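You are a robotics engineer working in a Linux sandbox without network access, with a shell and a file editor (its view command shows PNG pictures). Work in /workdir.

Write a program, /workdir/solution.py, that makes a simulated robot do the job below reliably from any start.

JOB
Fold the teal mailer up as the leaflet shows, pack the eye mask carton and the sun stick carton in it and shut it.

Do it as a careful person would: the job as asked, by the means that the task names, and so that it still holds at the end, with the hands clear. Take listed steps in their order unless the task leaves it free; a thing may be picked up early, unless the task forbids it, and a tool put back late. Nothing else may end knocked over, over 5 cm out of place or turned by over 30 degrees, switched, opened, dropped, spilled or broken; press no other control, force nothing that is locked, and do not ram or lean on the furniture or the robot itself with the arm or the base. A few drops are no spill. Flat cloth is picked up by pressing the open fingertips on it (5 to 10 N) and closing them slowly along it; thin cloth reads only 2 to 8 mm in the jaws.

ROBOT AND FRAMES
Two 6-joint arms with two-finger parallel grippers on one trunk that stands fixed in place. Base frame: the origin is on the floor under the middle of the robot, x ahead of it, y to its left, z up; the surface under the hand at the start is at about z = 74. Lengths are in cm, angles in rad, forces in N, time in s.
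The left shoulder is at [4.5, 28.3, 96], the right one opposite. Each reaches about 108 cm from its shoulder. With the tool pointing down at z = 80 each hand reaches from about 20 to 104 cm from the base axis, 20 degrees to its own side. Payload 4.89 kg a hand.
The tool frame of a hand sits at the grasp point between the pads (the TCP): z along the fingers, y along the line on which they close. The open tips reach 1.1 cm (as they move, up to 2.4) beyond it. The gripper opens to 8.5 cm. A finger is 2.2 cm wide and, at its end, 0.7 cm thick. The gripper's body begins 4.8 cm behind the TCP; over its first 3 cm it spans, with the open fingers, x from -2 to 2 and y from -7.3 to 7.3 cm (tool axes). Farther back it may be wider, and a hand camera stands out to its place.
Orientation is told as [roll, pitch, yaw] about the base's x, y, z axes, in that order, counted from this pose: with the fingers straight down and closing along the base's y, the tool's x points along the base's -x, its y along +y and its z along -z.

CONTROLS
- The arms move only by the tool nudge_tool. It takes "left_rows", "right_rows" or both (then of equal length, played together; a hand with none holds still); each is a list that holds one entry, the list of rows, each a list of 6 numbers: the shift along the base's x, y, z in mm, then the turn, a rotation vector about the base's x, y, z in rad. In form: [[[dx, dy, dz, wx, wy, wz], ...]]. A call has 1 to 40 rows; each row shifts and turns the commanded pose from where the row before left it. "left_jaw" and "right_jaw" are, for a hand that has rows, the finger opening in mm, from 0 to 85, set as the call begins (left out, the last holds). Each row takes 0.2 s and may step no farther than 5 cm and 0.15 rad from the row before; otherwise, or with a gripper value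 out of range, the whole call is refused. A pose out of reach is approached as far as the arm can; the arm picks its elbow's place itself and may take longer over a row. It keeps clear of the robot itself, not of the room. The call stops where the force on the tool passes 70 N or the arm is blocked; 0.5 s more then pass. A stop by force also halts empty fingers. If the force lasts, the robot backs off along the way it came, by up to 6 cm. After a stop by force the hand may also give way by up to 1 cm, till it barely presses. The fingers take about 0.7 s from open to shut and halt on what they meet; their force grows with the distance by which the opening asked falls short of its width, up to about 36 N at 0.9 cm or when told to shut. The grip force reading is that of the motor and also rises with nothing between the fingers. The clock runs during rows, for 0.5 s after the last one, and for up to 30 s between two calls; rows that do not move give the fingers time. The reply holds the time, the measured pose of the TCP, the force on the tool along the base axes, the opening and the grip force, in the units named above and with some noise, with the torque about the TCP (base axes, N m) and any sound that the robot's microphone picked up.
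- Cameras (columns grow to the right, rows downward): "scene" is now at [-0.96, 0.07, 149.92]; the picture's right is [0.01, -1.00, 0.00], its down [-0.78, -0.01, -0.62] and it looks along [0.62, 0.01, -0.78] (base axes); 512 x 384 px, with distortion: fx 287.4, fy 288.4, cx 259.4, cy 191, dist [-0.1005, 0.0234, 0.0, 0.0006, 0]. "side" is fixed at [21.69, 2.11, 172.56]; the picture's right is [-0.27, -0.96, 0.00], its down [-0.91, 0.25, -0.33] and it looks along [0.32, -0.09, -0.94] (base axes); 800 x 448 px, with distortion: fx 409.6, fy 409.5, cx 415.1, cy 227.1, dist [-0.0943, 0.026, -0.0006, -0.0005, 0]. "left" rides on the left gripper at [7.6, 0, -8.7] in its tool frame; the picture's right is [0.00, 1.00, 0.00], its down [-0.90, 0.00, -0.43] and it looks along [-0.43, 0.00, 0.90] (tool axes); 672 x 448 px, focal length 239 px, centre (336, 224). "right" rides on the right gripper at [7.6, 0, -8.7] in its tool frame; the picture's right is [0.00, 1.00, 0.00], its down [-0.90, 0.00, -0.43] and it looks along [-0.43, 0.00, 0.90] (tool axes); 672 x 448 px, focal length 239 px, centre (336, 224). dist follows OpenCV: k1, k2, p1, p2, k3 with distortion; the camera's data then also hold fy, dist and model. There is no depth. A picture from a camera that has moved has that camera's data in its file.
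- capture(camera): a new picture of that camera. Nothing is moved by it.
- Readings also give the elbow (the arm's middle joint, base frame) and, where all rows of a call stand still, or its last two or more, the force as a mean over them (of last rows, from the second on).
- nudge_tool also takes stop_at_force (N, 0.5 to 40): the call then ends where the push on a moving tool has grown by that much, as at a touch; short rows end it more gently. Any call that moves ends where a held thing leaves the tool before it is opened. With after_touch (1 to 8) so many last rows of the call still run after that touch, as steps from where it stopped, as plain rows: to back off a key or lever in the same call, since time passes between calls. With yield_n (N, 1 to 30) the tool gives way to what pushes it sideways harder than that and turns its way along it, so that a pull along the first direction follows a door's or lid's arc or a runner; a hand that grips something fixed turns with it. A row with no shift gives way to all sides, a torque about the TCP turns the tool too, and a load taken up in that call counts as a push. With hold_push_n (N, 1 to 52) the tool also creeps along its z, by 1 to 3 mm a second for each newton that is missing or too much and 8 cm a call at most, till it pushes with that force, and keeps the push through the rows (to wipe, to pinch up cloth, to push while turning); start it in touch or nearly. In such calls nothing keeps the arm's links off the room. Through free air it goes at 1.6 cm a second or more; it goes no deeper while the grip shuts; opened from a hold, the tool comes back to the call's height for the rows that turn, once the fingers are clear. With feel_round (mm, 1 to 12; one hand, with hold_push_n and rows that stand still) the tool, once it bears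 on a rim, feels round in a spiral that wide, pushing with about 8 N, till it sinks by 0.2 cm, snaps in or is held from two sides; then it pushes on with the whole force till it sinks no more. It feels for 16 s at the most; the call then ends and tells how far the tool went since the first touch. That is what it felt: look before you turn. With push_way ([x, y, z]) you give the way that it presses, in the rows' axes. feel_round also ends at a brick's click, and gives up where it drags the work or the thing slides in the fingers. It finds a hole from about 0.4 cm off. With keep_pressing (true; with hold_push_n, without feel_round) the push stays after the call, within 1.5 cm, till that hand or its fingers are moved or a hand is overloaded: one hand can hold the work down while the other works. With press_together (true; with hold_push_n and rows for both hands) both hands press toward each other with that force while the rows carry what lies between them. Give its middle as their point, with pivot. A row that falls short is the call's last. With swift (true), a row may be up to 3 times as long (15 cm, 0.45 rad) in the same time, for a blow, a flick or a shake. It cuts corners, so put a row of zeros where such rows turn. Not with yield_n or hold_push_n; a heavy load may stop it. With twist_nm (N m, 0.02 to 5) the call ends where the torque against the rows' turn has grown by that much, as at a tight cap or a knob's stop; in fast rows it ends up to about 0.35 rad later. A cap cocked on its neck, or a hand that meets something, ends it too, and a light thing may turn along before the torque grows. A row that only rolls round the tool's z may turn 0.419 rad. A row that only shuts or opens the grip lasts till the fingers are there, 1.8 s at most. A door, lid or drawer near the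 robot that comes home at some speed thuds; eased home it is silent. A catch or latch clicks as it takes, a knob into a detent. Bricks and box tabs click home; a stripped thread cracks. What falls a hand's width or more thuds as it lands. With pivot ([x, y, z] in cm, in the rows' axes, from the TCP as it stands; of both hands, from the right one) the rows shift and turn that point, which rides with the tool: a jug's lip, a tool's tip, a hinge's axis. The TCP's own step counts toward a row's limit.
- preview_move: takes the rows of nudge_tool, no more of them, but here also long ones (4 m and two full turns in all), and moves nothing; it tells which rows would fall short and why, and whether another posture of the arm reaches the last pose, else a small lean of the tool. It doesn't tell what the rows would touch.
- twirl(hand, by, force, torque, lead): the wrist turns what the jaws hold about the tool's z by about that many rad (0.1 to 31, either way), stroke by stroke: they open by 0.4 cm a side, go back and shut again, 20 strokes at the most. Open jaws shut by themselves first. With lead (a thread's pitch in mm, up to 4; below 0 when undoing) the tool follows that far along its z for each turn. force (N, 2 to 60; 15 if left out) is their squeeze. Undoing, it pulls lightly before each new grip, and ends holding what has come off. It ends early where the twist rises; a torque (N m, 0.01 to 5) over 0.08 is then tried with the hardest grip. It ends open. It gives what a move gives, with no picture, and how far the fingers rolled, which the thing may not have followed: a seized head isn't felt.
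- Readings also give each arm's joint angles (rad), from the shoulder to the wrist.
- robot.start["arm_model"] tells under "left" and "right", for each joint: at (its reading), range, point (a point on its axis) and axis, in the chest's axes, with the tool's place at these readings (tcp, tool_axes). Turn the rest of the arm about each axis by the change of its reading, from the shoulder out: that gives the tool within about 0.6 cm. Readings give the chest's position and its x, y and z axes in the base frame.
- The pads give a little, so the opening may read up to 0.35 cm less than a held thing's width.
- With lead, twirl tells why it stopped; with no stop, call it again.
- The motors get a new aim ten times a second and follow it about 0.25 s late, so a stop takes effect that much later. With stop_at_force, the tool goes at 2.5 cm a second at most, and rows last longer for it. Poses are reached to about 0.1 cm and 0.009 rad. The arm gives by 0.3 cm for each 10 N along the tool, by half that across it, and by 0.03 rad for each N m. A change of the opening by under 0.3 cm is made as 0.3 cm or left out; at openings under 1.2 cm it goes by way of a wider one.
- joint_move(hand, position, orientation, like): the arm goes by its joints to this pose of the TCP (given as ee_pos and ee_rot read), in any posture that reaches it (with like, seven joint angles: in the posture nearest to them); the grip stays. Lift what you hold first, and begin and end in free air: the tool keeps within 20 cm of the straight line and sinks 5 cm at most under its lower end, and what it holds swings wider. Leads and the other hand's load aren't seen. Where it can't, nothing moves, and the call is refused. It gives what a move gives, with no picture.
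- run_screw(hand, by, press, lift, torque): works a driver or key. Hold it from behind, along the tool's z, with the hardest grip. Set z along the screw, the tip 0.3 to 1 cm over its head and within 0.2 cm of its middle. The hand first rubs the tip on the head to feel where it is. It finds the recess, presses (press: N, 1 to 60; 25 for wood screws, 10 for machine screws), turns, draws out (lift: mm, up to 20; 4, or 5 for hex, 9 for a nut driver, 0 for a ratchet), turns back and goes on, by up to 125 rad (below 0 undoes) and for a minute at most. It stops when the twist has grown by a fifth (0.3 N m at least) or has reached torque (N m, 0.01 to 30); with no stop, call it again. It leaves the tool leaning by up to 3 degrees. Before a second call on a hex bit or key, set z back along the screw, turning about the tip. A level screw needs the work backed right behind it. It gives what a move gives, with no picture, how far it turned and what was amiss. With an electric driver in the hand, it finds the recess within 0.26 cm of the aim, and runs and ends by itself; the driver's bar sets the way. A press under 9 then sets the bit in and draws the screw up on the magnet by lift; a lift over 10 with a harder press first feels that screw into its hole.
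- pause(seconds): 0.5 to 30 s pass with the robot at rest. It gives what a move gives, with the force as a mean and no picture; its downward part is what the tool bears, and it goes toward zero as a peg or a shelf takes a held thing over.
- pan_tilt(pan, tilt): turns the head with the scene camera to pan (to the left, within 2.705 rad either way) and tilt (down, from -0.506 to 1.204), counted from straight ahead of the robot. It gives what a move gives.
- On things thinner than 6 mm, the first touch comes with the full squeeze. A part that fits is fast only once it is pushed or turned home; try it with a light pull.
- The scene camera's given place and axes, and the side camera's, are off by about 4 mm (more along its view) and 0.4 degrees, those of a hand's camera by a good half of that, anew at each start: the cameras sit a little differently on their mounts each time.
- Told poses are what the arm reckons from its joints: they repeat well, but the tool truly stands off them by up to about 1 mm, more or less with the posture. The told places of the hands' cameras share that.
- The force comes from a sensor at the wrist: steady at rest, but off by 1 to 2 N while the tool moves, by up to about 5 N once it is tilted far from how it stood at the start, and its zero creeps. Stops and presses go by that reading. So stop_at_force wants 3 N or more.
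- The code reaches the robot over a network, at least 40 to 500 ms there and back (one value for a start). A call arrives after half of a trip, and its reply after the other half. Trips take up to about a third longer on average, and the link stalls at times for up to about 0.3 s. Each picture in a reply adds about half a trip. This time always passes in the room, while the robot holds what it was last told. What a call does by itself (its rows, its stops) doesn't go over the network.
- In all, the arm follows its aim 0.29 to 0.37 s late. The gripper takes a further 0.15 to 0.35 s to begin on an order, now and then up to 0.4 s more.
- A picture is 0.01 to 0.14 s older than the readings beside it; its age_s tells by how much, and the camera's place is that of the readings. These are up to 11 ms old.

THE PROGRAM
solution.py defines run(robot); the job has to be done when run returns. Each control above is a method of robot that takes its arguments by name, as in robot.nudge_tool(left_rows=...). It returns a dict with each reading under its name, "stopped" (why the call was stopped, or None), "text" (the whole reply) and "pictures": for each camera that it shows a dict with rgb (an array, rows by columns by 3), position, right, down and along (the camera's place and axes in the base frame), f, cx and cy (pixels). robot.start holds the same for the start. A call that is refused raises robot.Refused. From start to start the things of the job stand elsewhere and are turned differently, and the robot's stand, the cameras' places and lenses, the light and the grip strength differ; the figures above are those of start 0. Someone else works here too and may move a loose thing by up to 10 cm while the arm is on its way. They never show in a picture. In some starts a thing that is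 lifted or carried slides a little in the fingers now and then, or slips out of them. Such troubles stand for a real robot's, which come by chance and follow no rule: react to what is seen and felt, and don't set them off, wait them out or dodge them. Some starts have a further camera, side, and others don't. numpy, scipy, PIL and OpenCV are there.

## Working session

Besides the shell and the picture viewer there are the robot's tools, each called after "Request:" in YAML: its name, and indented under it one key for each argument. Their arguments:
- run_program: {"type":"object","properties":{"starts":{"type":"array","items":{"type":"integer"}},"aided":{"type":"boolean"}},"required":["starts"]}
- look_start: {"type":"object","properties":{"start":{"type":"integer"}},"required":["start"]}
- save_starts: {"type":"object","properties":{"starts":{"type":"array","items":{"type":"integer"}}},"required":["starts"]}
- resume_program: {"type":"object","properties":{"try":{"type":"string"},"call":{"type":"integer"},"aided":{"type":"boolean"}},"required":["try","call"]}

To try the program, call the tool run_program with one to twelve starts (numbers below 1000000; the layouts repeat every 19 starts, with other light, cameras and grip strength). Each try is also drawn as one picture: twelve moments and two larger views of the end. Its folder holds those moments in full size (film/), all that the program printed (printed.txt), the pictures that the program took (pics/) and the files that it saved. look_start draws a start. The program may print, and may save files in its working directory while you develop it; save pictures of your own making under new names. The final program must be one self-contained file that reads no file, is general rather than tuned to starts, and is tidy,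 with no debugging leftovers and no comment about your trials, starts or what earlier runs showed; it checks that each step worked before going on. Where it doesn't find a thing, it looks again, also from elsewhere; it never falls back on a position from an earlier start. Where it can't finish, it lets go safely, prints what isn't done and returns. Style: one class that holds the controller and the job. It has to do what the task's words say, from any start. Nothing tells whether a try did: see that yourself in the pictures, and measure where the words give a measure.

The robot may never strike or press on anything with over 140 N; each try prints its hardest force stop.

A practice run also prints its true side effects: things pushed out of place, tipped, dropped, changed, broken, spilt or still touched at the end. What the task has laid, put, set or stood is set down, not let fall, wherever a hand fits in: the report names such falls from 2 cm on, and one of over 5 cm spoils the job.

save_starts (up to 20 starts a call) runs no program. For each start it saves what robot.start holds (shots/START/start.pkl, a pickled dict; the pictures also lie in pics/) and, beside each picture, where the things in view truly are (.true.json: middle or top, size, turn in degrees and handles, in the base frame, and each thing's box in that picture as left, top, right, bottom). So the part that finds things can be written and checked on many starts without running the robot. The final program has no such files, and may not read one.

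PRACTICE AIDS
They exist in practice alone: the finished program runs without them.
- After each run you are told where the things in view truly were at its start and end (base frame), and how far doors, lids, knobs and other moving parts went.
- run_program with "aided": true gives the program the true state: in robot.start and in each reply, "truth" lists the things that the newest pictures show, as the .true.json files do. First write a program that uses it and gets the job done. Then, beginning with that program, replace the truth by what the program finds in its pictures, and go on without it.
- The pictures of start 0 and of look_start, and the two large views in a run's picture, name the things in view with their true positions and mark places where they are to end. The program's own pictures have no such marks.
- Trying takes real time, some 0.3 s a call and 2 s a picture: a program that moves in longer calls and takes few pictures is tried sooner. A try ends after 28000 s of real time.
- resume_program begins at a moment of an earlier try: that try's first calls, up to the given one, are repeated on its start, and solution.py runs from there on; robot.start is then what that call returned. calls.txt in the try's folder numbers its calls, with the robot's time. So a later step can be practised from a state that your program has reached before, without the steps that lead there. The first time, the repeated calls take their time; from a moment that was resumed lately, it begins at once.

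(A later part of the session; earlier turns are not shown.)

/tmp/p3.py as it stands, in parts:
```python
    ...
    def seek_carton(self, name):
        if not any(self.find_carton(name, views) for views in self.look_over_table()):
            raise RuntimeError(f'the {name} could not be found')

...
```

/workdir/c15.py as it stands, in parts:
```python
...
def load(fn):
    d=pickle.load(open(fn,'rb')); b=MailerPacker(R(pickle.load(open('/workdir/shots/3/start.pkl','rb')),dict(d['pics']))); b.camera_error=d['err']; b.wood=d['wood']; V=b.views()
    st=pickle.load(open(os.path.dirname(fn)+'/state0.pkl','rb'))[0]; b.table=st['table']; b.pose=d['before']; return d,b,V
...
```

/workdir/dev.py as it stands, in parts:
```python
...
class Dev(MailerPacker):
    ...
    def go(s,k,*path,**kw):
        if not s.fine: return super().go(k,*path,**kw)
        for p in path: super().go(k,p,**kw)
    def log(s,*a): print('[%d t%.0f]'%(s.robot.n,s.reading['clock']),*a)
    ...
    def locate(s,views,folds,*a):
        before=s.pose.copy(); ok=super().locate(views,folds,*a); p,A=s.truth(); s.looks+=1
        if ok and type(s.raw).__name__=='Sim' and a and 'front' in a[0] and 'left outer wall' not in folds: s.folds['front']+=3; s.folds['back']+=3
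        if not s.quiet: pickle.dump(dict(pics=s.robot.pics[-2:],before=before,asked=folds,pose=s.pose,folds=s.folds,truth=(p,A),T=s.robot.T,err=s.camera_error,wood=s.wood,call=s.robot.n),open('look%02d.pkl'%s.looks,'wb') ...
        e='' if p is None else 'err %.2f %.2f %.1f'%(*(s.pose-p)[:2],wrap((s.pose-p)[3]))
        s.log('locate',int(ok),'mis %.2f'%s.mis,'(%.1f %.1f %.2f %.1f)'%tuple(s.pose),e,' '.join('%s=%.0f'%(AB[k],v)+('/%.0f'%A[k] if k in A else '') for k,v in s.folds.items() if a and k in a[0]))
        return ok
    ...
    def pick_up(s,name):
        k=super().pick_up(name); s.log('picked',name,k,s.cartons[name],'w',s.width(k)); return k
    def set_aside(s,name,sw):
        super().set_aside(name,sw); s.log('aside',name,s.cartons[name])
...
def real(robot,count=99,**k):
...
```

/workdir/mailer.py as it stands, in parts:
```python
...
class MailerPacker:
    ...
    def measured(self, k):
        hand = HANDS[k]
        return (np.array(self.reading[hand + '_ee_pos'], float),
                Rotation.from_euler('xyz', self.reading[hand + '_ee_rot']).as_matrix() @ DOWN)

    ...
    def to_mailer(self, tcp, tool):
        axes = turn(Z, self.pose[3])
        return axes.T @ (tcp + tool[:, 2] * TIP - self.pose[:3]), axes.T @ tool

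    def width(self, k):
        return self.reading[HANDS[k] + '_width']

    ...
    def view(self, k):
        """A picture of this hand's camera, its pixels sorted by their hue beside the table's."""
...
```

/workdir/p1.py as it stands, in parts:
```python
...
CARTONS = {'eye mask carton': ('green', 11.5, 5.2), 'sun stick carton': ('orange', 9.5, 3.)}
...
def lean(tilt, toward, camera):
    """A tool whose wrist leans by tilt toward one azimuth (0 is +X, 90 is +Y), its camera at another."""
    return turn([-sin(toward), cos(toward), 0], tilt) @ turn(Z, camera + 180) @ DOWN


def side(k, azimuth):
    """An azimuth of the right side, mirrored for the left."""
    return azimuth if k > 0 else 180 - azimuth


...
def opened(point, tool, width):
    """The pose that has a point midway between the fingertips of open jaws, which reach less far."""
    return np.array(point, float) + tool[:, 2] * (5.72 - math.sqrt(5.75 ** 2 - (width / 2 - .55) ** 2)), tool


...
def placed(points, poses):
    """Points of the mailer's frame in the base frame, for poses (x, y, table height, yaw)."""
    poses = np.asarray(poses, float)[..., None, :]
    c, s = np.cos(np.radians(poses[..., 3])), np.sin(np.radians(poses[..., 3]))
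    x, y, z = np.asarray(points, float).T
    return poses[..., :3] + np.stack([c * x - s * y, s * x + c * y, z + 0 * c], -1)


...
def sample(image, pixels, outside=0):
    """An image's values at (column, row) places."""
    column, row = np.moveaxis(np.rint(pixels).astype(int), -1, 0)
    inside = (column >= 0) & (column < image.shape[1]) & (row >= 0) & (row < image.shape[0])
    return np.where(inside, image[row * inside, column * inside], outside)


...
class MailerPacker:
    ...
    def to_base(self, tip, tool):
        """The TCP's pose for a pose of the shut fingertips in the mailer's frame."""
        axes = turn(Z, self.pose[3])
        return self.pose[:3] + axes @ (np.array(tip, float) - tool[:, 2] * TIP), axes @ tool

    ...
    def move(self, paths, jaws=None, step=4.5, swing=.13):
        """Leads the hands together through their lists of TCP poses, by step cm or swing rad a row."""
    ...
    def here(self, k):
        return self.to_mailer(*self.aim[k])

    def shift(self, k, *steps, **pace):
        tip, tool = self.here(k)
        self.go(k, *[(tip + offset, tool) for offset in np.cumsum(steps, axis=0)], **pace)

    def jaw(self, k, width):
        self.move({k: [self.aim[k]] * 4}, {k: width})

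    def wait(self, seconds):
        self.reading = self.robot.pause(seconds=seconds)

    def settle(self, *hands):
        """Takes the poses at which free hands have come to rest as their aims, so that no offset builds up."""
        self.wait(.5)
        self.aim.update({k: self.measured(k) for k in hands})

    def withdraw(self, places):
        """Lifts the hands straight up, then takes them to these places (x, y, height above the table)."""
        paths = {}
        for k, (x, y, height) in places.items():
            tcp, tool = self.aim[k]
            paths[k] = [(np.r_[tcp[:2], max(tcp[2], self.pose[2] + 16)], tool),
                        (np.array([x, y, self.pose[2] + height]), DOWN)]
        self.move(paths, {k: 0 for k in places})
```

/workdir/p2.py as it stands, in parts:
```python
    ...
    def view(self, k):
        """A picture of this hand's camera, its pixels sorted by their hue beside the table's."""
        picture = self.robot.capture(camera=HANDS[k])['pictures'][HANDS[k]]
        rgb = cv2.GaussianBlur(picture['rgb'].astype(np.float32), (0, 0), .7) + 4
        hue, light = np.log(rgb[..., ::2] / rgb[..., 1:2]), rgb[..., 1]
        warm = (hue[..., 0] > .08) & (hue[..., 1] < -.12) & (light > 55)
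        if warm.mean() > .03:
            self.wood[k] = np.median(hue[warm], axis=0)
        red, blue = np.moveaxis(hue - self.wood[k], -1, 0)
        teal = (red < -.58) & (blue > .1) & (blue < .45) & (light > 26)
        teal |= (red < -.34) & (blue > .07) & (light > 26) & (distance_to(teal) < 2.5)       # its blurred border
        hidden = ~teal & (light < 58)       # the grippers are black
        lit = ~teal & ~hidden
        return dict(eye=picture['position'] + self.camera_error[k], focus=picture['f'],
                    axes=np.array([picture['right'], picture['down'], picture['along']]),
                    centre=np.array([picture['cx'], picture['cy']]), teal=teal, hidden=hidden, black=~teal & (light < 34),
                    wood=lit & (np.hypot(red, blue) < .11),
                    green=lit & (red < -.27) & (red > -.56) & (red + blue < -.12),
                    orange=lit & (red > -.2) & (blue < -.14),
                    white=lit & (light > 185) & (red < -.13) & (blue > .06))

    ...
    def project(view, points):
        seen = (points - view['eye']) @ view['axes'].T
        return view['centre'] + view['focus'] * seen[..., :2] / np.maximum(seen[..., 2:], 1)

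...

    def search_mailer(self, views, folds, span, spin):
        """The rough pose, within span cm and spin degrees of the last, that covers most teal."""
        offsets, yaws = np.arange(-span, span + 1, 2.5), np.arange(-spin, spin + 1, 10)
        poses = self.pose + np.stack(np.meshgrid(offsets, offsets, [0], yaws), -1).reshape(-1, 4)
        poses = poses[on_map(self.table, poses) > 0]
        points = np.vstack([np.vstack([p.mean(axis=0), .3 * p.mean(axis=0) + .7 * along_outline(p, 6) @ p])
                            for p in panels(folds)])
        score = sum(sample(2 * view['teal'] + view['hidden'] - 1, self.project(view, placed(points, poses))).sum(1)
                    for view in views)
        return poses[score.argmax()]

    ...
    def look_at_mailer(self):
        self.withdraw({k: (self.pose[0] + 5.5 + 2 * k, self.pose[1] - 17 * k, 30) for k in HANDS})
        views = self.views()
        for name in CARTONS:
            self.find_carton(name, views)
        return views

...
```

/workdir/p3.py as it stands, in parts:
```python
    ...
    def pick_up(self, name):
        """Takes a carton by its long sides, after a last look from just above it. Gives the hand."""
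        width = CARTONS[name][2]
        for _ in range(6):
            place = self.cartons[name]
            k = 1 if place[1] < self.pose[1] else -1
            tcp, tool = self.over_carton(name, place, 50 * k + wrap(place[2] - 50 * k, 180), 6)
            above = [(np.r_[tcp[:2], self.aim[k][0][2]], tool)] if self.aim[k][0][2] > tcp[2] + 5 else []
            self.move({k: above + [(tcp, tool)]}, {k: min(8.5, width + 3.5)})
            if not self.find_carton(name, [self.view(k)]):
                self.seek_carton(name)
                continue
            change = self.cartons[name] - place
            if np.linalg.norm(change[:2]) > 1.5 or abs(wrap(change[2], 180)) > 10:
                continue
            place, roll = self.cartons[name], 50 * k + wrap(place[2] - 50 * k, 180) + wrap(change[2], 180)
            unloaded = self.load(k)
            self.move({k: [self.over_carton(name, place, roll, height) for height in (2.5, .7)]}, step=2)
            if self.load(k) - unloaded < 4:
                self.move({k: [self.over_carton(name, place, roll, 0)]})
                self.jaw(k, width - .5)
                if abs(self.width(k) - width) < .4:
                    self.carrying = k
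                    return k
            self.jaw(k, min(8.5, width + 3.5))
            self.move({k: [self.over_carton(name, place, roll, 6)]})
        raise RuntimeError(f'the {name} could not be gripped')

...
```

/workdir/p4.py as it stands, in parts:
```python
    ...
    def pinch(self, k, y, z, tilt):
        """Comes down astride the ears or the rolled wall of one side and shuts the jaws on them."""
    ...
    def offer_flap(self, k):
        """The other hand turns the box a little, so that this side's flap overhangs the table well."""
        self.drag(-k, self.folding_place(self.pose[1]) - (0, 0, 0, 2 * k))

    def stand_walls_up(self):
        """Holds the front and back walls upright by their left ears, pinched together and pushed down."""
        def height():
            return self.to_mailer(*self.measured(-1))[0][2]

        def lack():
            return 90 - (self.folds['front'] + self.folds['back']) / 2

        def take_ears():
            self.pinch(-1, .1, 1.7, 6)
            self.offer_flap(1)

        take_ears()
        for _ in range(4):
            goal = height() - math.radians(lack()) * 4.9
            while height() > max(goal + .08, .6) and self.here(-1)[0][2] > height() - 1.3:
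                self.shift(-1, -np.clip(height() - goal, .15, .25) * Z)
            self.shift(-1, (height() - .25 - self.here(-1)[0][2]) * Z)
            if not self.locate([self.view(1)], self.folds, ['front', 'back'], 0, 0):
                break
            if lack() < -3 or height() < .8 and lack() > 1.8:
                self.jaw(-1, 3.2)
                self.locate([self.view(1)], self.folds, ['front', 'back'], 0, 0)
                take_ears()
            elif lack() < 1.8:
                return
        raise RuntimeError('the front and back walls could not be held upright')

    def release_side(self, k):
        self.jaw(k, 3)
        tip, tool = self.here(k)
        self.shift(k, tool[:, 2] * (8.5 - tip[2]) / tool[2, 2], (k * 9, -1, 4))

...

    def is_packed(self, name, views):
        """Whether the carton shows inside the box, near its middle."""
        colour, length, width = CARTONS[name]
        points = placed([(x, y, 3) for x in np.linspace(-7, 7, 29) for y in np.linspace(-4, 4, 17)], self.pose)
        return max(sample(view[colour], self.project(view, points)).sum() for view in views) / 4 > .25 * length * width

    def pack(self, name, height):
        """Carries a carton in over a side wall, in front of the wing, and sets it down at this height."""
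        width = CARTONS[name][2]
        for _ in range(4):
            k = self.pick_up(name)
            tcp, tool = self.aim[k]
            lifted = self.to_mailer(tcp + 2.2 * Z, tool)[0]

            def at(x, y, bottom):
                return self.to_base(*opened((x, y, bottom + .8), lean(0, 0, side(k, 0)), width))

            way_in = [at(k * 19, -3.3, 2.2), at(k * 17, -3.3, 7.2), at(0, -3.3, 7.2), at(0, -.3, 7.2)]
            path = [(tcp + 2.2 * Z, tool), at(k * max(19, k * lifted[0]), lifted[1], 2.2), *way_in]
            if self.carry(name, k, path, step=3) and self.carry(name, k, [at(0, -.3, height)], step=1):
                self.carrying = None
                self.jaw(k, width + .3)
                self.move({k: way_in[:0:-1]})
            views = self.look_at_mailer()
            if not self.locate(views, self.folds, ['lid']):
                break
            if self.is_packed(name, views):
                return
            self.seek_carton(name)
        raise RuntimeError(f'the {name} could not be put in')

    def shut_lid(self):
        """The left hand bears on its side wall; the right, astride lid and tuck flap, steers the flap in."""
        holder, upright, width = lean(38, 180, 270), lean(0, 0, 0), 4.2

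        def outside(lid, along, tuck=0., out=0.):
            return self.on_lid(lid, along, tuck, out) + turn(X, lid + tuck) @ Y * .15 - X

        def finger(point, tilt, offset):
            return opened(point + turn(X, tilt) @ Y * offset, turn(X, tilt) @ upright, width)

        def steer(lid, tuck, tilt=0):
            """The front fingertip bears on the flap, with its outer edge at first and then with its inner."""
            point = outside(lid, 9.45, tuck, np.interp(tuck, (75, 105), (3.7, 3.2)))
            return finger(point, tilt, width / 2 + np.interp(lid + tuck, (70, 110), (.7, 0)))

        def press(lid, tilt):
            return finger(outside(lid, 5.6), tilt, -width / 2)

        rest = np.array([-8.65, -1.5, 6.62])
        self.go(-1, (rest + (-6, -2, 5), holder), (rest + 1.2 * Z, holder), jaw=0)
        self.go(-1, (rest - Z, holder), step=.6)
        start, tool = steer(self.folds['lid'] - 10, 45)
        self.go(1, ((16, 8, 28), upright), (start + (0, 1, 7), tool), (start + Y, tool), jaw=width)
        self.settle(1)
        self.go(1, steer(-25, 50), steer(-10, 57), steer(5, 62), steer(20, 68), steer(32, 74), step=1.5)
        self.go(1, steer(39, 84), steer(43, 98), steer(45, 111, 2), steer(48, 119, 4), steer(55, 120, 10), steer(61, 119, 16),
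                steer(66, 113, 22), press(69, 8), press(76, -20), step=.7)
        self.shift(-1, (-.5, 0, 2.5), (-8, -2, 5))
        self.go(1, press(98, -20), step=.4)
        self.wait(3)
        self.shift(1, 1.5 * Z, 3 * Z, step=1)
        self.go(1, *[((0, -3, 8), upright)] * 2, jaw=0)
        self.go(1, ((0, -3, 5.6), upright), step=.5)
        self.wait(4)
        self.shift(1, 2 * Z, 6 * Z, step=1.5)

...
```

```bash
cd /workdir && cat runs/040_start24/trace.txt | cut -c1-150; for s in 34 27; do grep -E " L(101[0-9]|102[0-5]|265) " runs/041_start$s/trace.txt | cut -c1-150; done
```

```text
1 t470 L996 l(-14.7 -3.8 11.9)F(-3 -2 1)w0.0 | box -0.1 -0.1 -0 t0 
2 t472 L996 l(-8.8 -1.8 8.1)F(-3 -2 1)w0.0 | box -0.1 -0.1 -0 t0 
3 t473 L997 l(-8.8 -1.8 6.4)F(-3 -6 15)w0.0 | box -0.1 -0.1 -0 t0 
4 t477 L999 l(-8.8 -1.7 6.4)F(-3 -5 14)w0.0 r(15.9 7.8 28.3)F(-0 -0 0)w4.2 | box -0.1 -0.1 -0 t0 
5 t478 L999 l(-8.8 -1.7 6.4)F(-1 -5 14)w0.0 r(-1.1 15.1 23.7)F(-0 -0 0)w4.2 | box -0.1 -0.1 -0 t0 Lt=86 Li=93
6 t480 L999 l(-8.8 -1.7 6.4)F(-3 -6 15)w0.0 r(-1.1 15.1 16.8)F(-1 -0 0)w4.2 | box -0.1 -0.1 -0 t0 
7 t481 L265 l(-8.8 -1.7 6.4)F(-3 -5 14)w0.0 | box -0.1 -0.1 -0 t0 
8 t482 L1001 l(-8.8 -1.7 6.4)F(-2 -5 14)w0.0 r(-1.0 10.3 17.8)F(-0 0 0)w4.2 | box -0.1 -0.1 -0 t0 lid=-23
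9 t484 L1001 l(-8.8 -1.7 6.4)F(-2 -4 14)w0.0 r(-1.0 6.8 17.8)F(-0 1 0)w4.2 | box -0.1 -0.1 -0 t0 lid=-10 tuck=53
10 t485 L1001 l(-8.8 -1.7 6.4)F(-2 -5 14)w0.0 r(-1.0 3.5 16.9)F(0 0 1)w4.2 | box -0.1 -0.1 -0 t0 B=91 lid=4 tuck=60
11 t486 L1001 l(-8.8 -1.7 6.4)F(-3 -4 14)w0.0 r(-1.0 0.5 15.1)F(1 0 1)w4.2 | box -0.1 -0.1 -0 t0 lid=20 tuck=64
12 t488 L1001 l(-8.8 -1.7 6.4)F(-3 -4 14)w0.0 r(-1.1 -1.5 13.1)F(-0 -1 2)w4.2 | box -0.1 -0.1 -0 t0 lid=33 tuck=68
13 t489 L1002 l(-8.8 -1.7 6.4)F(-3 -4 14)w0.0 r(-1.1 -2.0 11.6)F(-0 -1 3)w4.2 | box -0.1 -0.1 -0 t0 lid=39 tuck=79
14 t490 L1002 l(-8.8 -1.7 6.4)F(-3 -4 14)w0.0 r(-1.0 -1.7 10.5)F(0 -3 5)w4.3 | box -0.1 -0.1 -0 t0 lid=43 tuck=93
15 t491 L1002 l(-8.8 -1.7 6.4)F(-3 -3 14)w0.0 r(-1.0 -1.1 9.9)F(1 -3 4)w4.3 | box -0.1 -0.1 -0 t0 tuck=108
16 t492 L1002 l(-8.8 -1.7 6.4)F(-2 -4 14)w0.0 r(-1.0 -1.0 9.4)F(1 -4 4)w4.3 | box -0.1 0.0 -0 t0 lid=47 tuck=114
17 t493 L1002 l(-8.8 -1.7 6.4)F(-2 -3 14)w0.0 r(-1.0 -1.2 8.6)F(-1 -3 4)w4.3 | box -0.1 0.0 -0 t0 lid=53
18 t495 L1002 l(-8.8 -1.6 6.4)F(-2 -3 14)w0.0 r(-1.0 -1.5 8.0)F(-0 -2 4)w4.3 | box -0.1 0.0 -0 t0 lid=58 tuck=116
19 t497 L1002 l(-8.8 -1.6 6.4)F(-3 -3 14)w0.0 r(-1.1 -1.7 7.5)F(-0 3 3)w4.4 | box -0.1 0.0 -0 t0 lid=61
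20 t499 L1002 l(-8.8 -1.6 6.5)F(-3 -4 5)w0.0 r(-1.0 -2.2 7.9)F(-0 1 2)w4.2 | box -0.1 0.0 -0 t0 lid=63 tuck=106 STOP
21 t500 L1002 l(-8.7 -1.6 6.3)F(-6 -11 22)w0.0 r(-1.0 -2.2 7.9)F(0 1 4)w4.2 | box -0.1 0.0 -0 t0 Lt=94 Li=85 Lw=100
22 t502 L1002 l(-8.7 -1.6 6.3)F(-5 -11 22)w0.0 r(-1.0 -2.3 8.4)F(1 2 7)w4.2 | box -0.1 0.0 -0 t0 lid=69 tuck=104 Lw=107
23 t503 L1004 l(-9.0 -1.5 7.9)F(-4 -3 1)w0.0 r(-1.0 -2.4 8.2)F(1 0 3)w4.2 | box -0.1 0.0 -0 t0 lid=72 Lw=96
24 t505 L1004 l(-17.1 -3.5 13.0)F(-2 -2 0)w0.0 r(-1.0 -2.4 8.2)F(2 -0 3)w4.2 | box -0.1 0.0 -0 t0 
25 t507 L1005 l(-17.1 -3.5 13.0)F(-2 -2 0)w0.0 r(-1.0 -2.5 6.3)F(-0 3 7)w4.2 | box -0.2 -0.2 -0 t0 lid=92 tuck=88
26 t510 L1006 l(-17.1 -3.5 13.0)F(-3 -2 0)w0.0 r(-1.0 -2.5 6.2)F(-0 2 6)w4.3 | box -0.2 -0.3 -0 t0 
27 t512 L1007 l(-17.1 -3.5 13.0)F(-2 -2 0)w0.0 r(-1.0 -2.7 7.4)F(0 -0 -0)w4.2 | box -0.2 -0.3 -0 t0 
28 t513 L1007 l(-17.1 -3.5 13.0)F(-2 -2 0)w0.0 r(-1.0 -2.6 10.4)F(-0 -0 -0)w4.2 | box -0.2 -0.3 -0 t0 
29 t515 L1008 l(-17.1 -3.5 13.0)F(-2 -2 0)w0.0 r(-0.0 -2.9 7.9)F(0 -0 0)w0.0 | box -0.2 -0.3 -0 t0 
30 t516 L1008 l(-17.1 -3.5 13.0)F(-3 -2 0)w0.0 r(-0.0 -3.0 7.9)F(0 0 1)w0.0 | box -0.2 -0.3 -0 t0 
31 t518 L1009 l(-17.1 -3.5 13.0)F(-2 -3 0)w0.0 r(-0.0 -3.0 5.8)F(1 -2 6)w0.0 | box -0.2 -0.3 -0 t0 
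32 t522 L1010 l(-17.1 -3.5 13.0)F(-2 -2 0)w0.0 r(-0.0 -3.0 5.8)F(0 -2 7)w0.0 | box -0.2 -0.3 -0 t0 
33 t523 L1011 l(-17.1 -3.5 13.0)F(-3 -2 0)w0.0 r(-0.0 -3.0 7.6)F(-0 -0 0)w0.0 | box -0.2 -0.3 -0 t0 
34 t525 L1011 l(-17.1 -3.5 13.0)F(-2 -3 0)w0.0 r(0.0 -3.0 13.5)F(0 -0 -0)w0.0 | box -0.2 -0.3 -0 t0 
214 t477 L1010 l(-8.7 -1.5 7.9)F(-1 1 -2)w0.0 | box -0.1 -0.1 -0 t0 
215 t478 L1011 l(-8.7 -1.4 6.3)F(1 -1 13)w0.0 | box -0.1 -0.1 -0 t0 Lt=92 Li=88
216 t483 L1013 l(-8.6 -1.4 6.3)F(-0 1 14)w0.0 r(-1.0 14.3 17.1)F(0 -0 -2)w4.2 | box -0.1 -0.1 -0 t0 Lt=95 Li=84
217 t484 L265 l(-8.6 -1.4 6.3)F(0 1 14)w0.0 | box -0.1 -0.1 -0 t0 
218 t488 L1015 l(-8.6 -1.4 6.3)F(0 2 14)w0.0 r(-1.0 -1.4 13.2)F(0 1 0)w4.2 | box -0.1 -0.1 -0 t0 B=91 lid=34 tuck=67
219 t493 L1016 l(-8.7 -1.4 6.3)F(-2 1 13)w0.0 r(-0.9 -1.9 9.1)F(1 7 20)w4.5 | box -0.1 -0.3 -0 t0 lid=57 tuck=120
220 t495 L1018 l(-17.1 -3.5 13.2)F(-1 1 -2)w0.0 r(-1.0 -2.1 9.0)F(3 1 17)w4.5 | box -0.1 -0.3 -0 t0 lid=60 tuck=105
221 t497 L1019 r(-1.0 -2.7 6.1)F(-0 -1 3)w4.5 | box -0.2 0.5 -0 t0 lid=82 tuck=97
222 t501 L1020 | box -0.2 0.5 -0 t0 lid=86 tuck=93
223 t501 L1021 r(-1.0 -2.6 6.1)F(-1 -1 2)w4.5 | box -0.2 0.5 -0 t0  STOP
224 t503 L1021 l(-17.1 -3.5 13.1)F(-1 1 -2)w0.0 r(-1.0 -2.7 10.5)F(-1 -0 -1)w4.2 | box -0.2 0.5 -0 t0 
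225 t505 L1022 r(0.0 -3.0 8.0)F(-1 0 -1)w0.0 | box -0.2 0.5 -0 t0 
226 t507 L1023 r(-0.0 -3.0 5.8)F(-0 -1 3)w0.0 | box -0.2 0.5 -0 t0 lid=92 tuck=88
227 t511 L1024 r(-0.0 -3.0 5.8)F(-0 -1 4)w0.0 | box -0.2 0.5 -0 t0 
228 t513 L1025 r(0.0 -3.0 13.6)F(-1 -1 -1)w0.0 | box -0.2 0.5 -0 t0 
240 t550 L1010 l(-8.3 -1.6 7.9)F(-0 -1 0)w0.0 | box -0.1 -0.2 -0 t0 
241 t552 L1011 l(-8.3 -1.6 6.3)F(-0 -4 17)w0.0 | box -0.1 -0.2 -0 t0 
242 t556 L1013 l(-8.3 -1.6 6.3)F(-1 -4 17)w0.0 r(-1.0 14.6 17.2)F(0 0 1)w4.2 | box -0.1 -0.2 -0 t0 
243 t558 L265 l(-8.3 -1.6 6.3)F(-1 -4 17)w0.0 | box -0.1 -0.2 -0 t0 
244 t562 L1015 l(-8.3 -1.5 6.3)F(-0 -4 16)w0.0 r(-1.0 -1.5 13.1)F(1 1 2)w4.2 | box -0.1 -0.2 -0 t0 B=91 lid=34 tuck=65
245 t566 L1016 l(-8.3 -1.5 6.3)F(-1 -2 16)w0.0 r(-0.9 -2.2 8.7)F(1 4 13)w4.4 | box -0.1 -0.2 -0 t0 lid=65 tuck=105 Lw=131
246 t568 L1018 l(-14.8 -3.0 12.0)F(1 -1 0)w0.0 | box -0.1 -0.3 -0 t0 lid=70 tuck=103 Lw=98 STOP
247 t570 L1018 l(-17.1 -3.5 13.1)F(-0 -1 0)w0.0 r(-0.9 -2.4 8.3)F(0 2 4)w4.2 | box -0.1 -0.3 -0 t0 
248 t572 L1019 r(-1.0 -2.5 6.2)F(0 2 7)w4.4 | box -0.1 -0.5 -0 t0 lid=92 tuck=88
249 t575 L1020 r(-0.9 -2.5 6.1)F(0 2 5)w4.4 | box -0.1 -0.6 -0 t0 
250 t577 L1021 r(-0.9 -2.7 10.4)F(1 -0 -1)w4.2 | box -0.1 -0.7 -0 t0 
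251 t579 L1022 r(0.0 -3.0 7.9)F(0 1 -1)w0.0 | box -0.1 -0.7 -0 t0 
252 t581 L1023 r(0.0 -3.0 5.8)F(2 -1 6)w0.0 | box -0.1 -0.7 -0 t0 
253 t586 L1024 r(0.0 -3.0 5.8)F(1 -1 7)w0.0 | box -0.1 -0.6 -0 t0 
254 t588 L1025 r(0.0 -3.0 13.5)F(-0 -0 -0)w0.0 | box -0.1 -0.6 -0 t0 
```

```bash
cd /workdir && cat > solution.py <<'E'
import sys; sys.path.insert(0,'/workdir')
import dev,pickle
class D(dev.Dev):
    def snap(s,name,k):
        s.view(k); t=s.robot.T[name]; s.log('snap',s.to_mailer(*s.measured(k))[0],s.width(k),(s.measured(k)[1].T@(t['centre']-s.measured(k)[0])),t['yaw'],t['tilt'])
        pickle.dump((s.robot.pics[-1],s.measured(k),t,s.pose),open('snap%02d.pkl'%s.robot.n,'wb'))
    def carry(s,name,k,path,**pace):
        s.snap(name,k)
        for p in path:
            r=super().carry(name,k,[p],**pace); s.snap(name,k)
            if not r: break
        return r
def run(robot):
    dev.Dev=D; dev.real(robot,count=1)
E
```

```text
(no output)
```

Request:
resume_program:
  try: "041_start30"
  call: 201
  aided: true

```text
start 30: the program ran to its end; ended at 519 s after 26 calls; force stops 0; side effects: none; picture: runs/043_start30/film.png
truly, at the start (base frame, cm): teal mailer middle [56.4, -11.7, 74.1], turned -60.0 degrees; eye mask carton middle [51.0, 23.1, 74.9], turned -39.0 degrees; teal mailer inside top [56.7, -11.5, 74.3], turned -60.0 degrees; sun stick carton middle [48.5, -44.9, 74.9], turned 70.0 degrees; pink rugby ball middle [72.5, 27.0, 79.6], turned 93.0 degrees; teal mailer right front ear middle [55.2, -25.2, 74.1], turned to -0.0 degrees (shut 90.0, open 0.0); teal mailer left lid wing middle [64.7, 5.0, 74.1], turned to 0.0 degrees (shut 90.0, open 0.0); teal mailer right wall top middle [64.1, -25.2, 74.1],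 turned to -0.0 degrees (shut 90.0, open 0.0); teal mailer right outer wall middle [62.5, -22.4, 74.1], turned to -0.0 degrees (shut 90.0, open 0.0); teal mailer right inner wall middle [65.7, -28.0, 74.1], turned to -0.0 degrees (shut 90.0, open 0.0); teal mailer left back ear middle [57.6, 1.8, 74.1], turned to 0.0 degrees (shut 90.0, open 0.0); teal mailer front wall middle [49.6, -15.6, 74.1], turned to 0.0 degrees (shut 90.0, open 0.0); teal mailer left inner wall middle [47.1, 4.6, 74.1], turned to -0.0 degrees (shut 90.0, open 0.0); teal mailer left wall top middle [48.7, 1.8, 74.1], turned to -0.0 degrees (shut 90.0, open 0.0); teal mailer tuck flap middle [76.2, -0.3, 74.1], turned to -0.0 degrees (shut 90.0, open 0.0); teal mailer lid middle [69.9, -4.0, 74.1], turned to -0.0 degrees (shut 90.0, open 0.0)
truly, at the end (base frame, cm): teal mailer middle [48.6, -0.1, 74.1], turned -91.0 degrees; eye mask carton middle [48.4, 0.1, 75.2], turned -91.0 degrees; teal mailer inside top [49.0, -0.1, 74.3], turned -91.0 degrees; sun stick carton middle [48.5, -5.4, 79.3], turned 90.0 degrees; teal mailer left lid wing middle [54.1, 7.7, 85.2], turned to 97.8 degrees (shut 90.0, open 0.0); teal mailer right lid wing middle [53.9, -8.1, 85.2], turned to 96.7 degrees (shut 90.0, open 0.0); teal mailer tuck flap middle [57.3, -0.2, 90.8], turned to 48.3 degrees (shut 90.0, open 0.0); teal mailer left wall top middle [48.7, 8.9, 80.1], turned to 86.6 degrees (shut 90.0, open 0.0); teal mailer lid middle [55.9, -0.2, 84.2], turned to -28.2 degrees (shut 90.0, open 0.0); teal mailer right wall top middle [48.4, -9.1, 80.1], turned to 84.1 degrees (shut 90.0, open 0.0); teal mailer left outer wall middle [48.7, 9.2, 77.1], turned to 89.5 degrees (shut 90.0, open 0.0); teal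 mailer left back ear middle [51.5, 8.9, 77.0], turned to 89.4 degrees (shut 90.0, open 0.0); teal mailer left inner wall middle [48.7, 8.5, 77.2], turned to 92.7 degrees (shut 90.0, open 0.0); teal mailer right back ear middle [51.2, -9.2, 77.0], turned to 89.4 degrees (shut 90.0, open 0.0); teal mailer left front ear middle [45.9, 8.9, 77.0], turned to 89.4 degrees (shut 90.0, open 0.0); teal mailer right outer wall middle [48.4, -9.5, 77.1], turned to 89.5 degrees (shut 90.0, open 0.0)
truly, parts that move: teal mailer right front ear turns from 90 (shut) to 0 (open) degrees: -0 at the start, -0 to 89.4 on the way, 89.4 at the end; teal mailer left lid wing turns from 90 (shut) to 0 (open) degrees: 0 at the start, 0 to 97.8 on the way, 97.8 at the end; teal mailer right wall top turns from 90 (shut) to 0 (open) degrees: -0 at the start, -0 to 84.1 on the way, 84.1 at the end; teal mailer right outer wall turns from 90 (shut) to 0 (open) degrees: -0 at the start, -0 to 89.5 on the way, 89.5 at the end; teal mailer right inner wall turns from 90 (shut) to 0 (open) degrees: -0 at the start, -0 to 95.3 on the way, 95.1 at the end; teal mailer left back ear turns from 90 (shut) to 0 (open) degrees: 0 at the start, 0 to 89.4 on the way, 89.4 at the end; teal mailer front wall turns from 90 (shut) to 0 (open) degrees: 0 at the start, 0 to 89.2 on the way, 89.2 at the end; teal mailer left inner wall turns from 90 (shut) to 0 (open) degrees: -0 at the start, -0 to 92.7 on the way, 92.7 at the end
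resumed 0.4586614287906354 {'state': '/workdir/runs/041_start30/state7.pkl', 'first': 8, 'last': 9}
The mailer is folded, packed and shut.
```

```bash
cd /workdir; cat runs/043_start30/log.txt | cut -c1-170
```

```text
[5 t493] picked sun stick carton 1 [ 48.99 -44.94  69.89] w 2.96
[6 t493] snap [44.66  0.87  0.96] 2.96 [ 5.4  -0.12  2.47] 71.0 0
[8 t495] snap [44.67  0.92  3.17] 2.96 [ 5.4  -0.07  2.47] 71.0 0
[10 t497] snap [44.66  0.89  3.23] 2.96 [ 5.4  -0.11  2.53] 90.0 0
[12 t500] snap [19.07 -3.31  3.2 ] 2.96 [ 5.45 -0.08  2.49] 90.0 0
[14 t502] snap [17.1  -3.3   8.17] 2.96 [ 5.43 -0.05  2.47] 90.0 0
[16 t505] snap [ 0.1  -3.25  8.21] 2.96 [ 5.42 -0.02  2.51] 90.0 0
[18 t507] snap [ 0.11 -0.2   8.24] 2.96 [ 5.46 -0.08  2.53] 90.0 0
[19 t507] snap [ 0.11 -0.2   8.24] 2.96 [ 5.46 -0.08  2.53] 90.0 0
[21 t510] snap [ 0.12 -0.25  3.21] 2.96 [ 5.07 -0.02  0.21] 90.0 30
[26 t518] locate 1 mis 0.08 (48.8 -0.3 73.98 -90.7) err 0.23 -0.22 0.3 lid=-30/-28
[26 t518] packed sun stick carton True [48.5 -5.4 79.3]
[26 t518] == 8 pack the sun stick carton Fmax 2 1
The mailer is folded, packed and shut.
```

```bash
cd /workdir && grep -l "stroke False" runs/0[34]*/log.txt; python - <<'E'
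p=open('p1.py').read()
p=p.replace('''        self.move(paths, {k: 0 for k in places})
''','''        self.move(paths, {k: 0 for k in places})
        self.settle(*places)
''')
open('p1.py','w').write(p)

p=open('p2.py').read()
p=p.replace("if warm.mean() > .03:","if warm.mean() > .15:")
p=p.replace('''    def search_mailer(self''','''    def offset_in_jaws(self, name, k):
        """How far the gripped carton sits off the fingers' middle, toward the hand's camera."""
        colour, length, width = CARTONS[name]
        view, (tcp, tool) = self.view(k), self.measured(k)
        offsets = np.arange(-7, 7.1, .25)
        top = [(x, y, 1.4) for x in np.linspace(-length / 2, length / 2, 45) for y in np.linspace(-width / 4, width / 4, 7)]
        points = tcp + (top + offsets[:, None, None] * X) @ tool.T
        return offsets[sample(2 * view[colour] + view['hidden'] - 1, self.project(view, points)).sum(1).argmax()]

    def search_mailer(self''')
open('p2.py','w').write(p)

p=open('p3.py').read()
p=p.replace('''                if abs(self.width(k) - width) < .4:
                    self.carrying = k''','''                if abs(self.width(k) - width) < .4 and abs(self.offset_in_jaws(name, k)) < 1.6:
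                    self.carrying = k''')
open('p3.py','w').write(p)

p=open('p4.py').read()
old=p[p.index("    def stand_walls_up(self):"):p.index("    def release_side(self, k):")]
new='''    def stand_walls_up(self):
        """Holds the front and back walls upright by their left ears, pinched together and pushed down."""
        def height():
            return self.to_mailer(*self.measured(-1))[0][2]

        self.pinch(-1, .1, 1.7, 6)
        self.offer_flap(1)
        goal = height() - 4.9 * math.radians(np.clip(90 - (self.folds['front'] + self.folds['back']) / 2, 5.5, 9))
        while height() > goal + .08:
            if self.load(-1) > 38:
                raise RuntimeError('the front and back walls could not be stood upright')
            self.shift(-1, -np.clip(height() - goal, .15, .25) * Z)
        self.shift(-1, (height() - .25 - self.here(-1)[0][2]) * Z)

'''
p=p.replace(old,new)
old=p[p.index("    def is_packed(self"):p.index("    def shut_lid(self):")]
new='''    def is_packed(self, name, views):
        """Whether the carton shows inside the box, and not over its side walls."""
        colour, length, width = CARTONS[name]

        def areas(xs, z):
            points = placed([(x, y, z) for x in xs for y in np.arange(-4, 4.1, .5)], self.pose)
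            return [sample(view[colour], self.project(view, points)).sum() / 4 for view in views]

        return max(areas(np.arange(-7, 7.1, .5), 3)) > .25 * length * width and min(areas((-9.2, -8.7, 8.7, 9.2), 6.2)) < .6

    def put_in(self, name, k, height):
        """Carries the gripped carton in over a side wall, in front of the wing, and sets it down at this height."""
        width = CARTONS[name][2]

        def at(x, y, bottom):
            return self.to_base(*opened((x, y, bottom + .8), lean(0, 0, side(k, 0)), width))

        tcp, tool = self.aim[k]
        x, y, _ = self.to_mailer(tcp, tool)[0]
        way_in = [at(k * 19, -3.3, 2.2), at(k * 17, -3.3, 7.2), at(0, -3.3, 7.2), at(0, -.3, 7.2)]
        if not self.carry(name, k, [(tcp + 2.2 * Z, tool), at(k * max(19, k * x), y, 2.2), *way_in], step=3):
            return
        x = -k * np.clip(self.offset_in_jaws(name, k), -3, 3)
        if self.carry(name, k, [at(x, -.3, 7.2), at(x, -.3, height)], step=1):
            self.carrying = None
            self.jaw(k, width + .3)
            self.move({k: [at(x, -.3, 7.2), *way_in[2:0:-1]]})

    def pack(self, name, height):
        for _ in range(4):
            self.put_in(name, self.pick_up(name), height)
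            views = self.look_at_mailer()
            if not self.locate(views, self.folds, ['lid']):
                break
            if self.is_packed(name, views):
                return
            self.seek_carton(name)
        raise RuntimeError(f'the {name} could not be put in')

'''
p=p.replace(old,new)
p=p.replace("outside(lid, 5.6), tilt","outside(lid, 6.8), tilt")
p=p.replace("rest = np.array([-8.65, -1.5, 6.62])","rest = np.array([-8.75, -1.5, 6.62])")
p=p.replace("steer(66, 113, 22), press(69, 8), press(76, -20), step=.7)","steer(66, 113, 22), press(73, 14), press(78, -5), step=.7)")
p=p.replace('''        self.go(1, press(98, -20), step=.4)
        self.wait(3)
''','''        self.go(1, press(97, -12), step=.4)
        self.wait(3)
        if self.load(1) > 24:
            raise RuntimeError('something blocks the lid')
''')
open('p4.py','w').write(p)

p=open('dev.py').read()
p=p.replace("    def set_aside(s,","""    def offset_in_jaws(s,name,k):
        r=super().offset_in_jaws(name,k); t=s.robot.T.get(name); s.log('offset',name,r,t and (s.measured(k)[1].T@(t['centre']-s.measured(k)[0])))
        if not s.quiet: pickle.dump((s.robot.pics[-1],s.measured(k),t,s.pose,name,s.wood),open('snap%03d.pkl'%s.robot.n,'wb'))
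        return r
    def set_aside(s,""")
open('dev.py','w').write(p)
E
sh mk.sh; cat > c17.py <<'E'
from c15 import *
for fn in sys.argv[1:]:
    d=pickle.load(open(fn,'rb')); (h,p),(tcp,tool),t=d[:3]; k=1 if h=='right' else -1
    b=MailerPacker(R(pickle.load(open('/workdir/shots/3/start.pkl','rb')),{h:p})); b.measured=lambda k:(tcp,tool)
    b.wood=d[5] if len(d)>5 else pickle.load(open('runs/041_start30/look12.pkl','rb'))['wood']; w=b.wood[k].copy()
    print(fn,b.offset_in_jaws(d[4] if len(d)>4 else 'sun stick carton',k),t and (tool.T@(t['centre']-tcp)).round(2),w.round(2),b.wood[k].round(2))
E
python c17.py runs/043_start30/snap*.pkl; cat > c18.py <<'E'
from c15 import *
import re
for r in sorted(glob.glob('runs/041_start*')+glob.glob('runs/038_start*')):
    n=0; o=[]
    for l in open(r+'/log.txt'):
        n+=' locate ' in l
        m=re.search(r'packed (.*carton) (\w+) (.*)',l)
        if m:
            d,b,V=load(r+'/look%02d.pkl'%n); b.pose=d['pose']; c=CARTONS[m[1]][0]
            A=lambda xs,z:[sample(v[c],b.project(v,placed([(x,y,z) for x in xs for y in np.arange(-4,4.1,.5)],b.pose))).sum()/4 for v in V]
            o.append('%s %s %s %s'%(c,b.is_packed(m[1],V),np.array(A(np.arange(-7,7.1,.5),3)),np.array(A((-9.2,-8.7,8.7,9.2),6.2))))
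    print(r,*o,sep=' | ')
E
python c18.py
```

```text
runs/043_start30/snap06.pkl 5.75 [ 5.4  -0.12  2.47] [ 0.22 -0.27] [ 0.22 -0.26]
runs/043_start30/snap08.pkl 5.75 [ 5.4  -0.07  2.47] [ 0.22 -0.27] [ 0.22 -0.27]
runs/043_start30/snap10.pkl 5.5 [ 5.4  -0.11  2.53] [ 0.22 -0.27] [ 0.22 -0.27]
runs/043_start30/snap12.pkl 5.5 [ 5.45 -0.08  2.49] [ 0.22 -0.27] [ 0.22 -0.27]
runs/043_start30/snap14.pkl 5.5 [ 5.43 -0.05  2.47] [ 0.22 -0.27] [ 0.22 -0.27]
runs/043_start30/snap16.pkl 5.75 [ 5.42 -0.02  2.51] [ 0.22 -0.27] [ 0.22 -0.27]
runs/043_start30/snap18.pkl 5.5 [ 5.46 -0.08  2.53] [ 0.22 -0.27] [ 0.22 -0.27]
runs/043_start30/snap19.pkl 5.5 [ 5.46 -0.08  2.53] [ 0.22 -0.27] [ 0.22 -0.27]
runs/043_start30/snap21.pkl 6.5 [ 5.07 -0.02  0.21] [ 0.22 -0.27] [ 0.23 -0.27]
runs/038_start19
runs/038_start20
runs/038_start21 | green True [36.25 49.5 ] [0. 0.] | orange True [19.25 20.25] [0. 0.]
runs/038_start22
runs/038_start24 | green True [34. 44.] [0. 0.] | orange True [22.25 23.5 ] [0. 0.]
runs/038_start27 | green True [45.25 39.5 ] [0. 0.] | orange True [22.75 25.  ] [0. 0.]
runs/038_start28 | green True [31.75 31.25] [0. 0.] | orange True [13.5 23. ] [0. 0.]
runs/038_start31 | green True [12.   43.25] [0.75 0.  ] | orange True [18.75 25.  ] [0. 0.]
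runs/038_start32 | green False [0. 0.] [0. 0.] | green True [43.25 50.  ] [0.75 0.  ] | orange True [23.25 22.5 ] [0. 0.]
runs/038_start35 | green True [40.  43.5] [0.   0.75] | orange True [24.25 23.25] [0. 0.]
runs/041_start19
runs/041_start22 | green True [29.5 46. ] [0. 0.] | orange True [23.5  23.25] [0. 0.]
runs/041_start23 | green True [31.25 43.75] [1.25 0.  ] | orange True [22.5  25.25] [0. 0.]
runs/041_start24 | green True [38.25 43.  ] [1.75 0.  ] | orange True [20.75 21.  ] [0. 0.]
runs/041_start25 | green True [15.75 49.25] [1.25 0.  ] | orange True [21.25 24.5 ] [0. 0.]
runs/041_start26 | green True [41.   48.25] [0.   1.25] | orange True [20.5  23.25] [0. 0.]
runs/041_start27 | green True [47.75 46.25] [1. 0.] | orange True [21.75 25.  ] [0. 0.]
runs/041_start29 | green True [16.5  46.75] [0. 0.] | orange True [22.   21.75] [0. 0.]
runs/041_start30 | green True [25.25 43.5 ] [1.25 0.  ] | orange False [16.   18.25] [2.5 3. ]
runs/041_start34 | green True [40. 42.] [1. 0.] | orange True [23.25 22.25] [0. 0.]
runs/041_start36 | green True [35.75 42.75] [0. 0.] | orange True [18.25 25.  ] [0. 0.]
runs/041_start37 | green True [37.75 46.75] [1.25 0.25] | orange True [21.  22.5] [0. 0.]
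```

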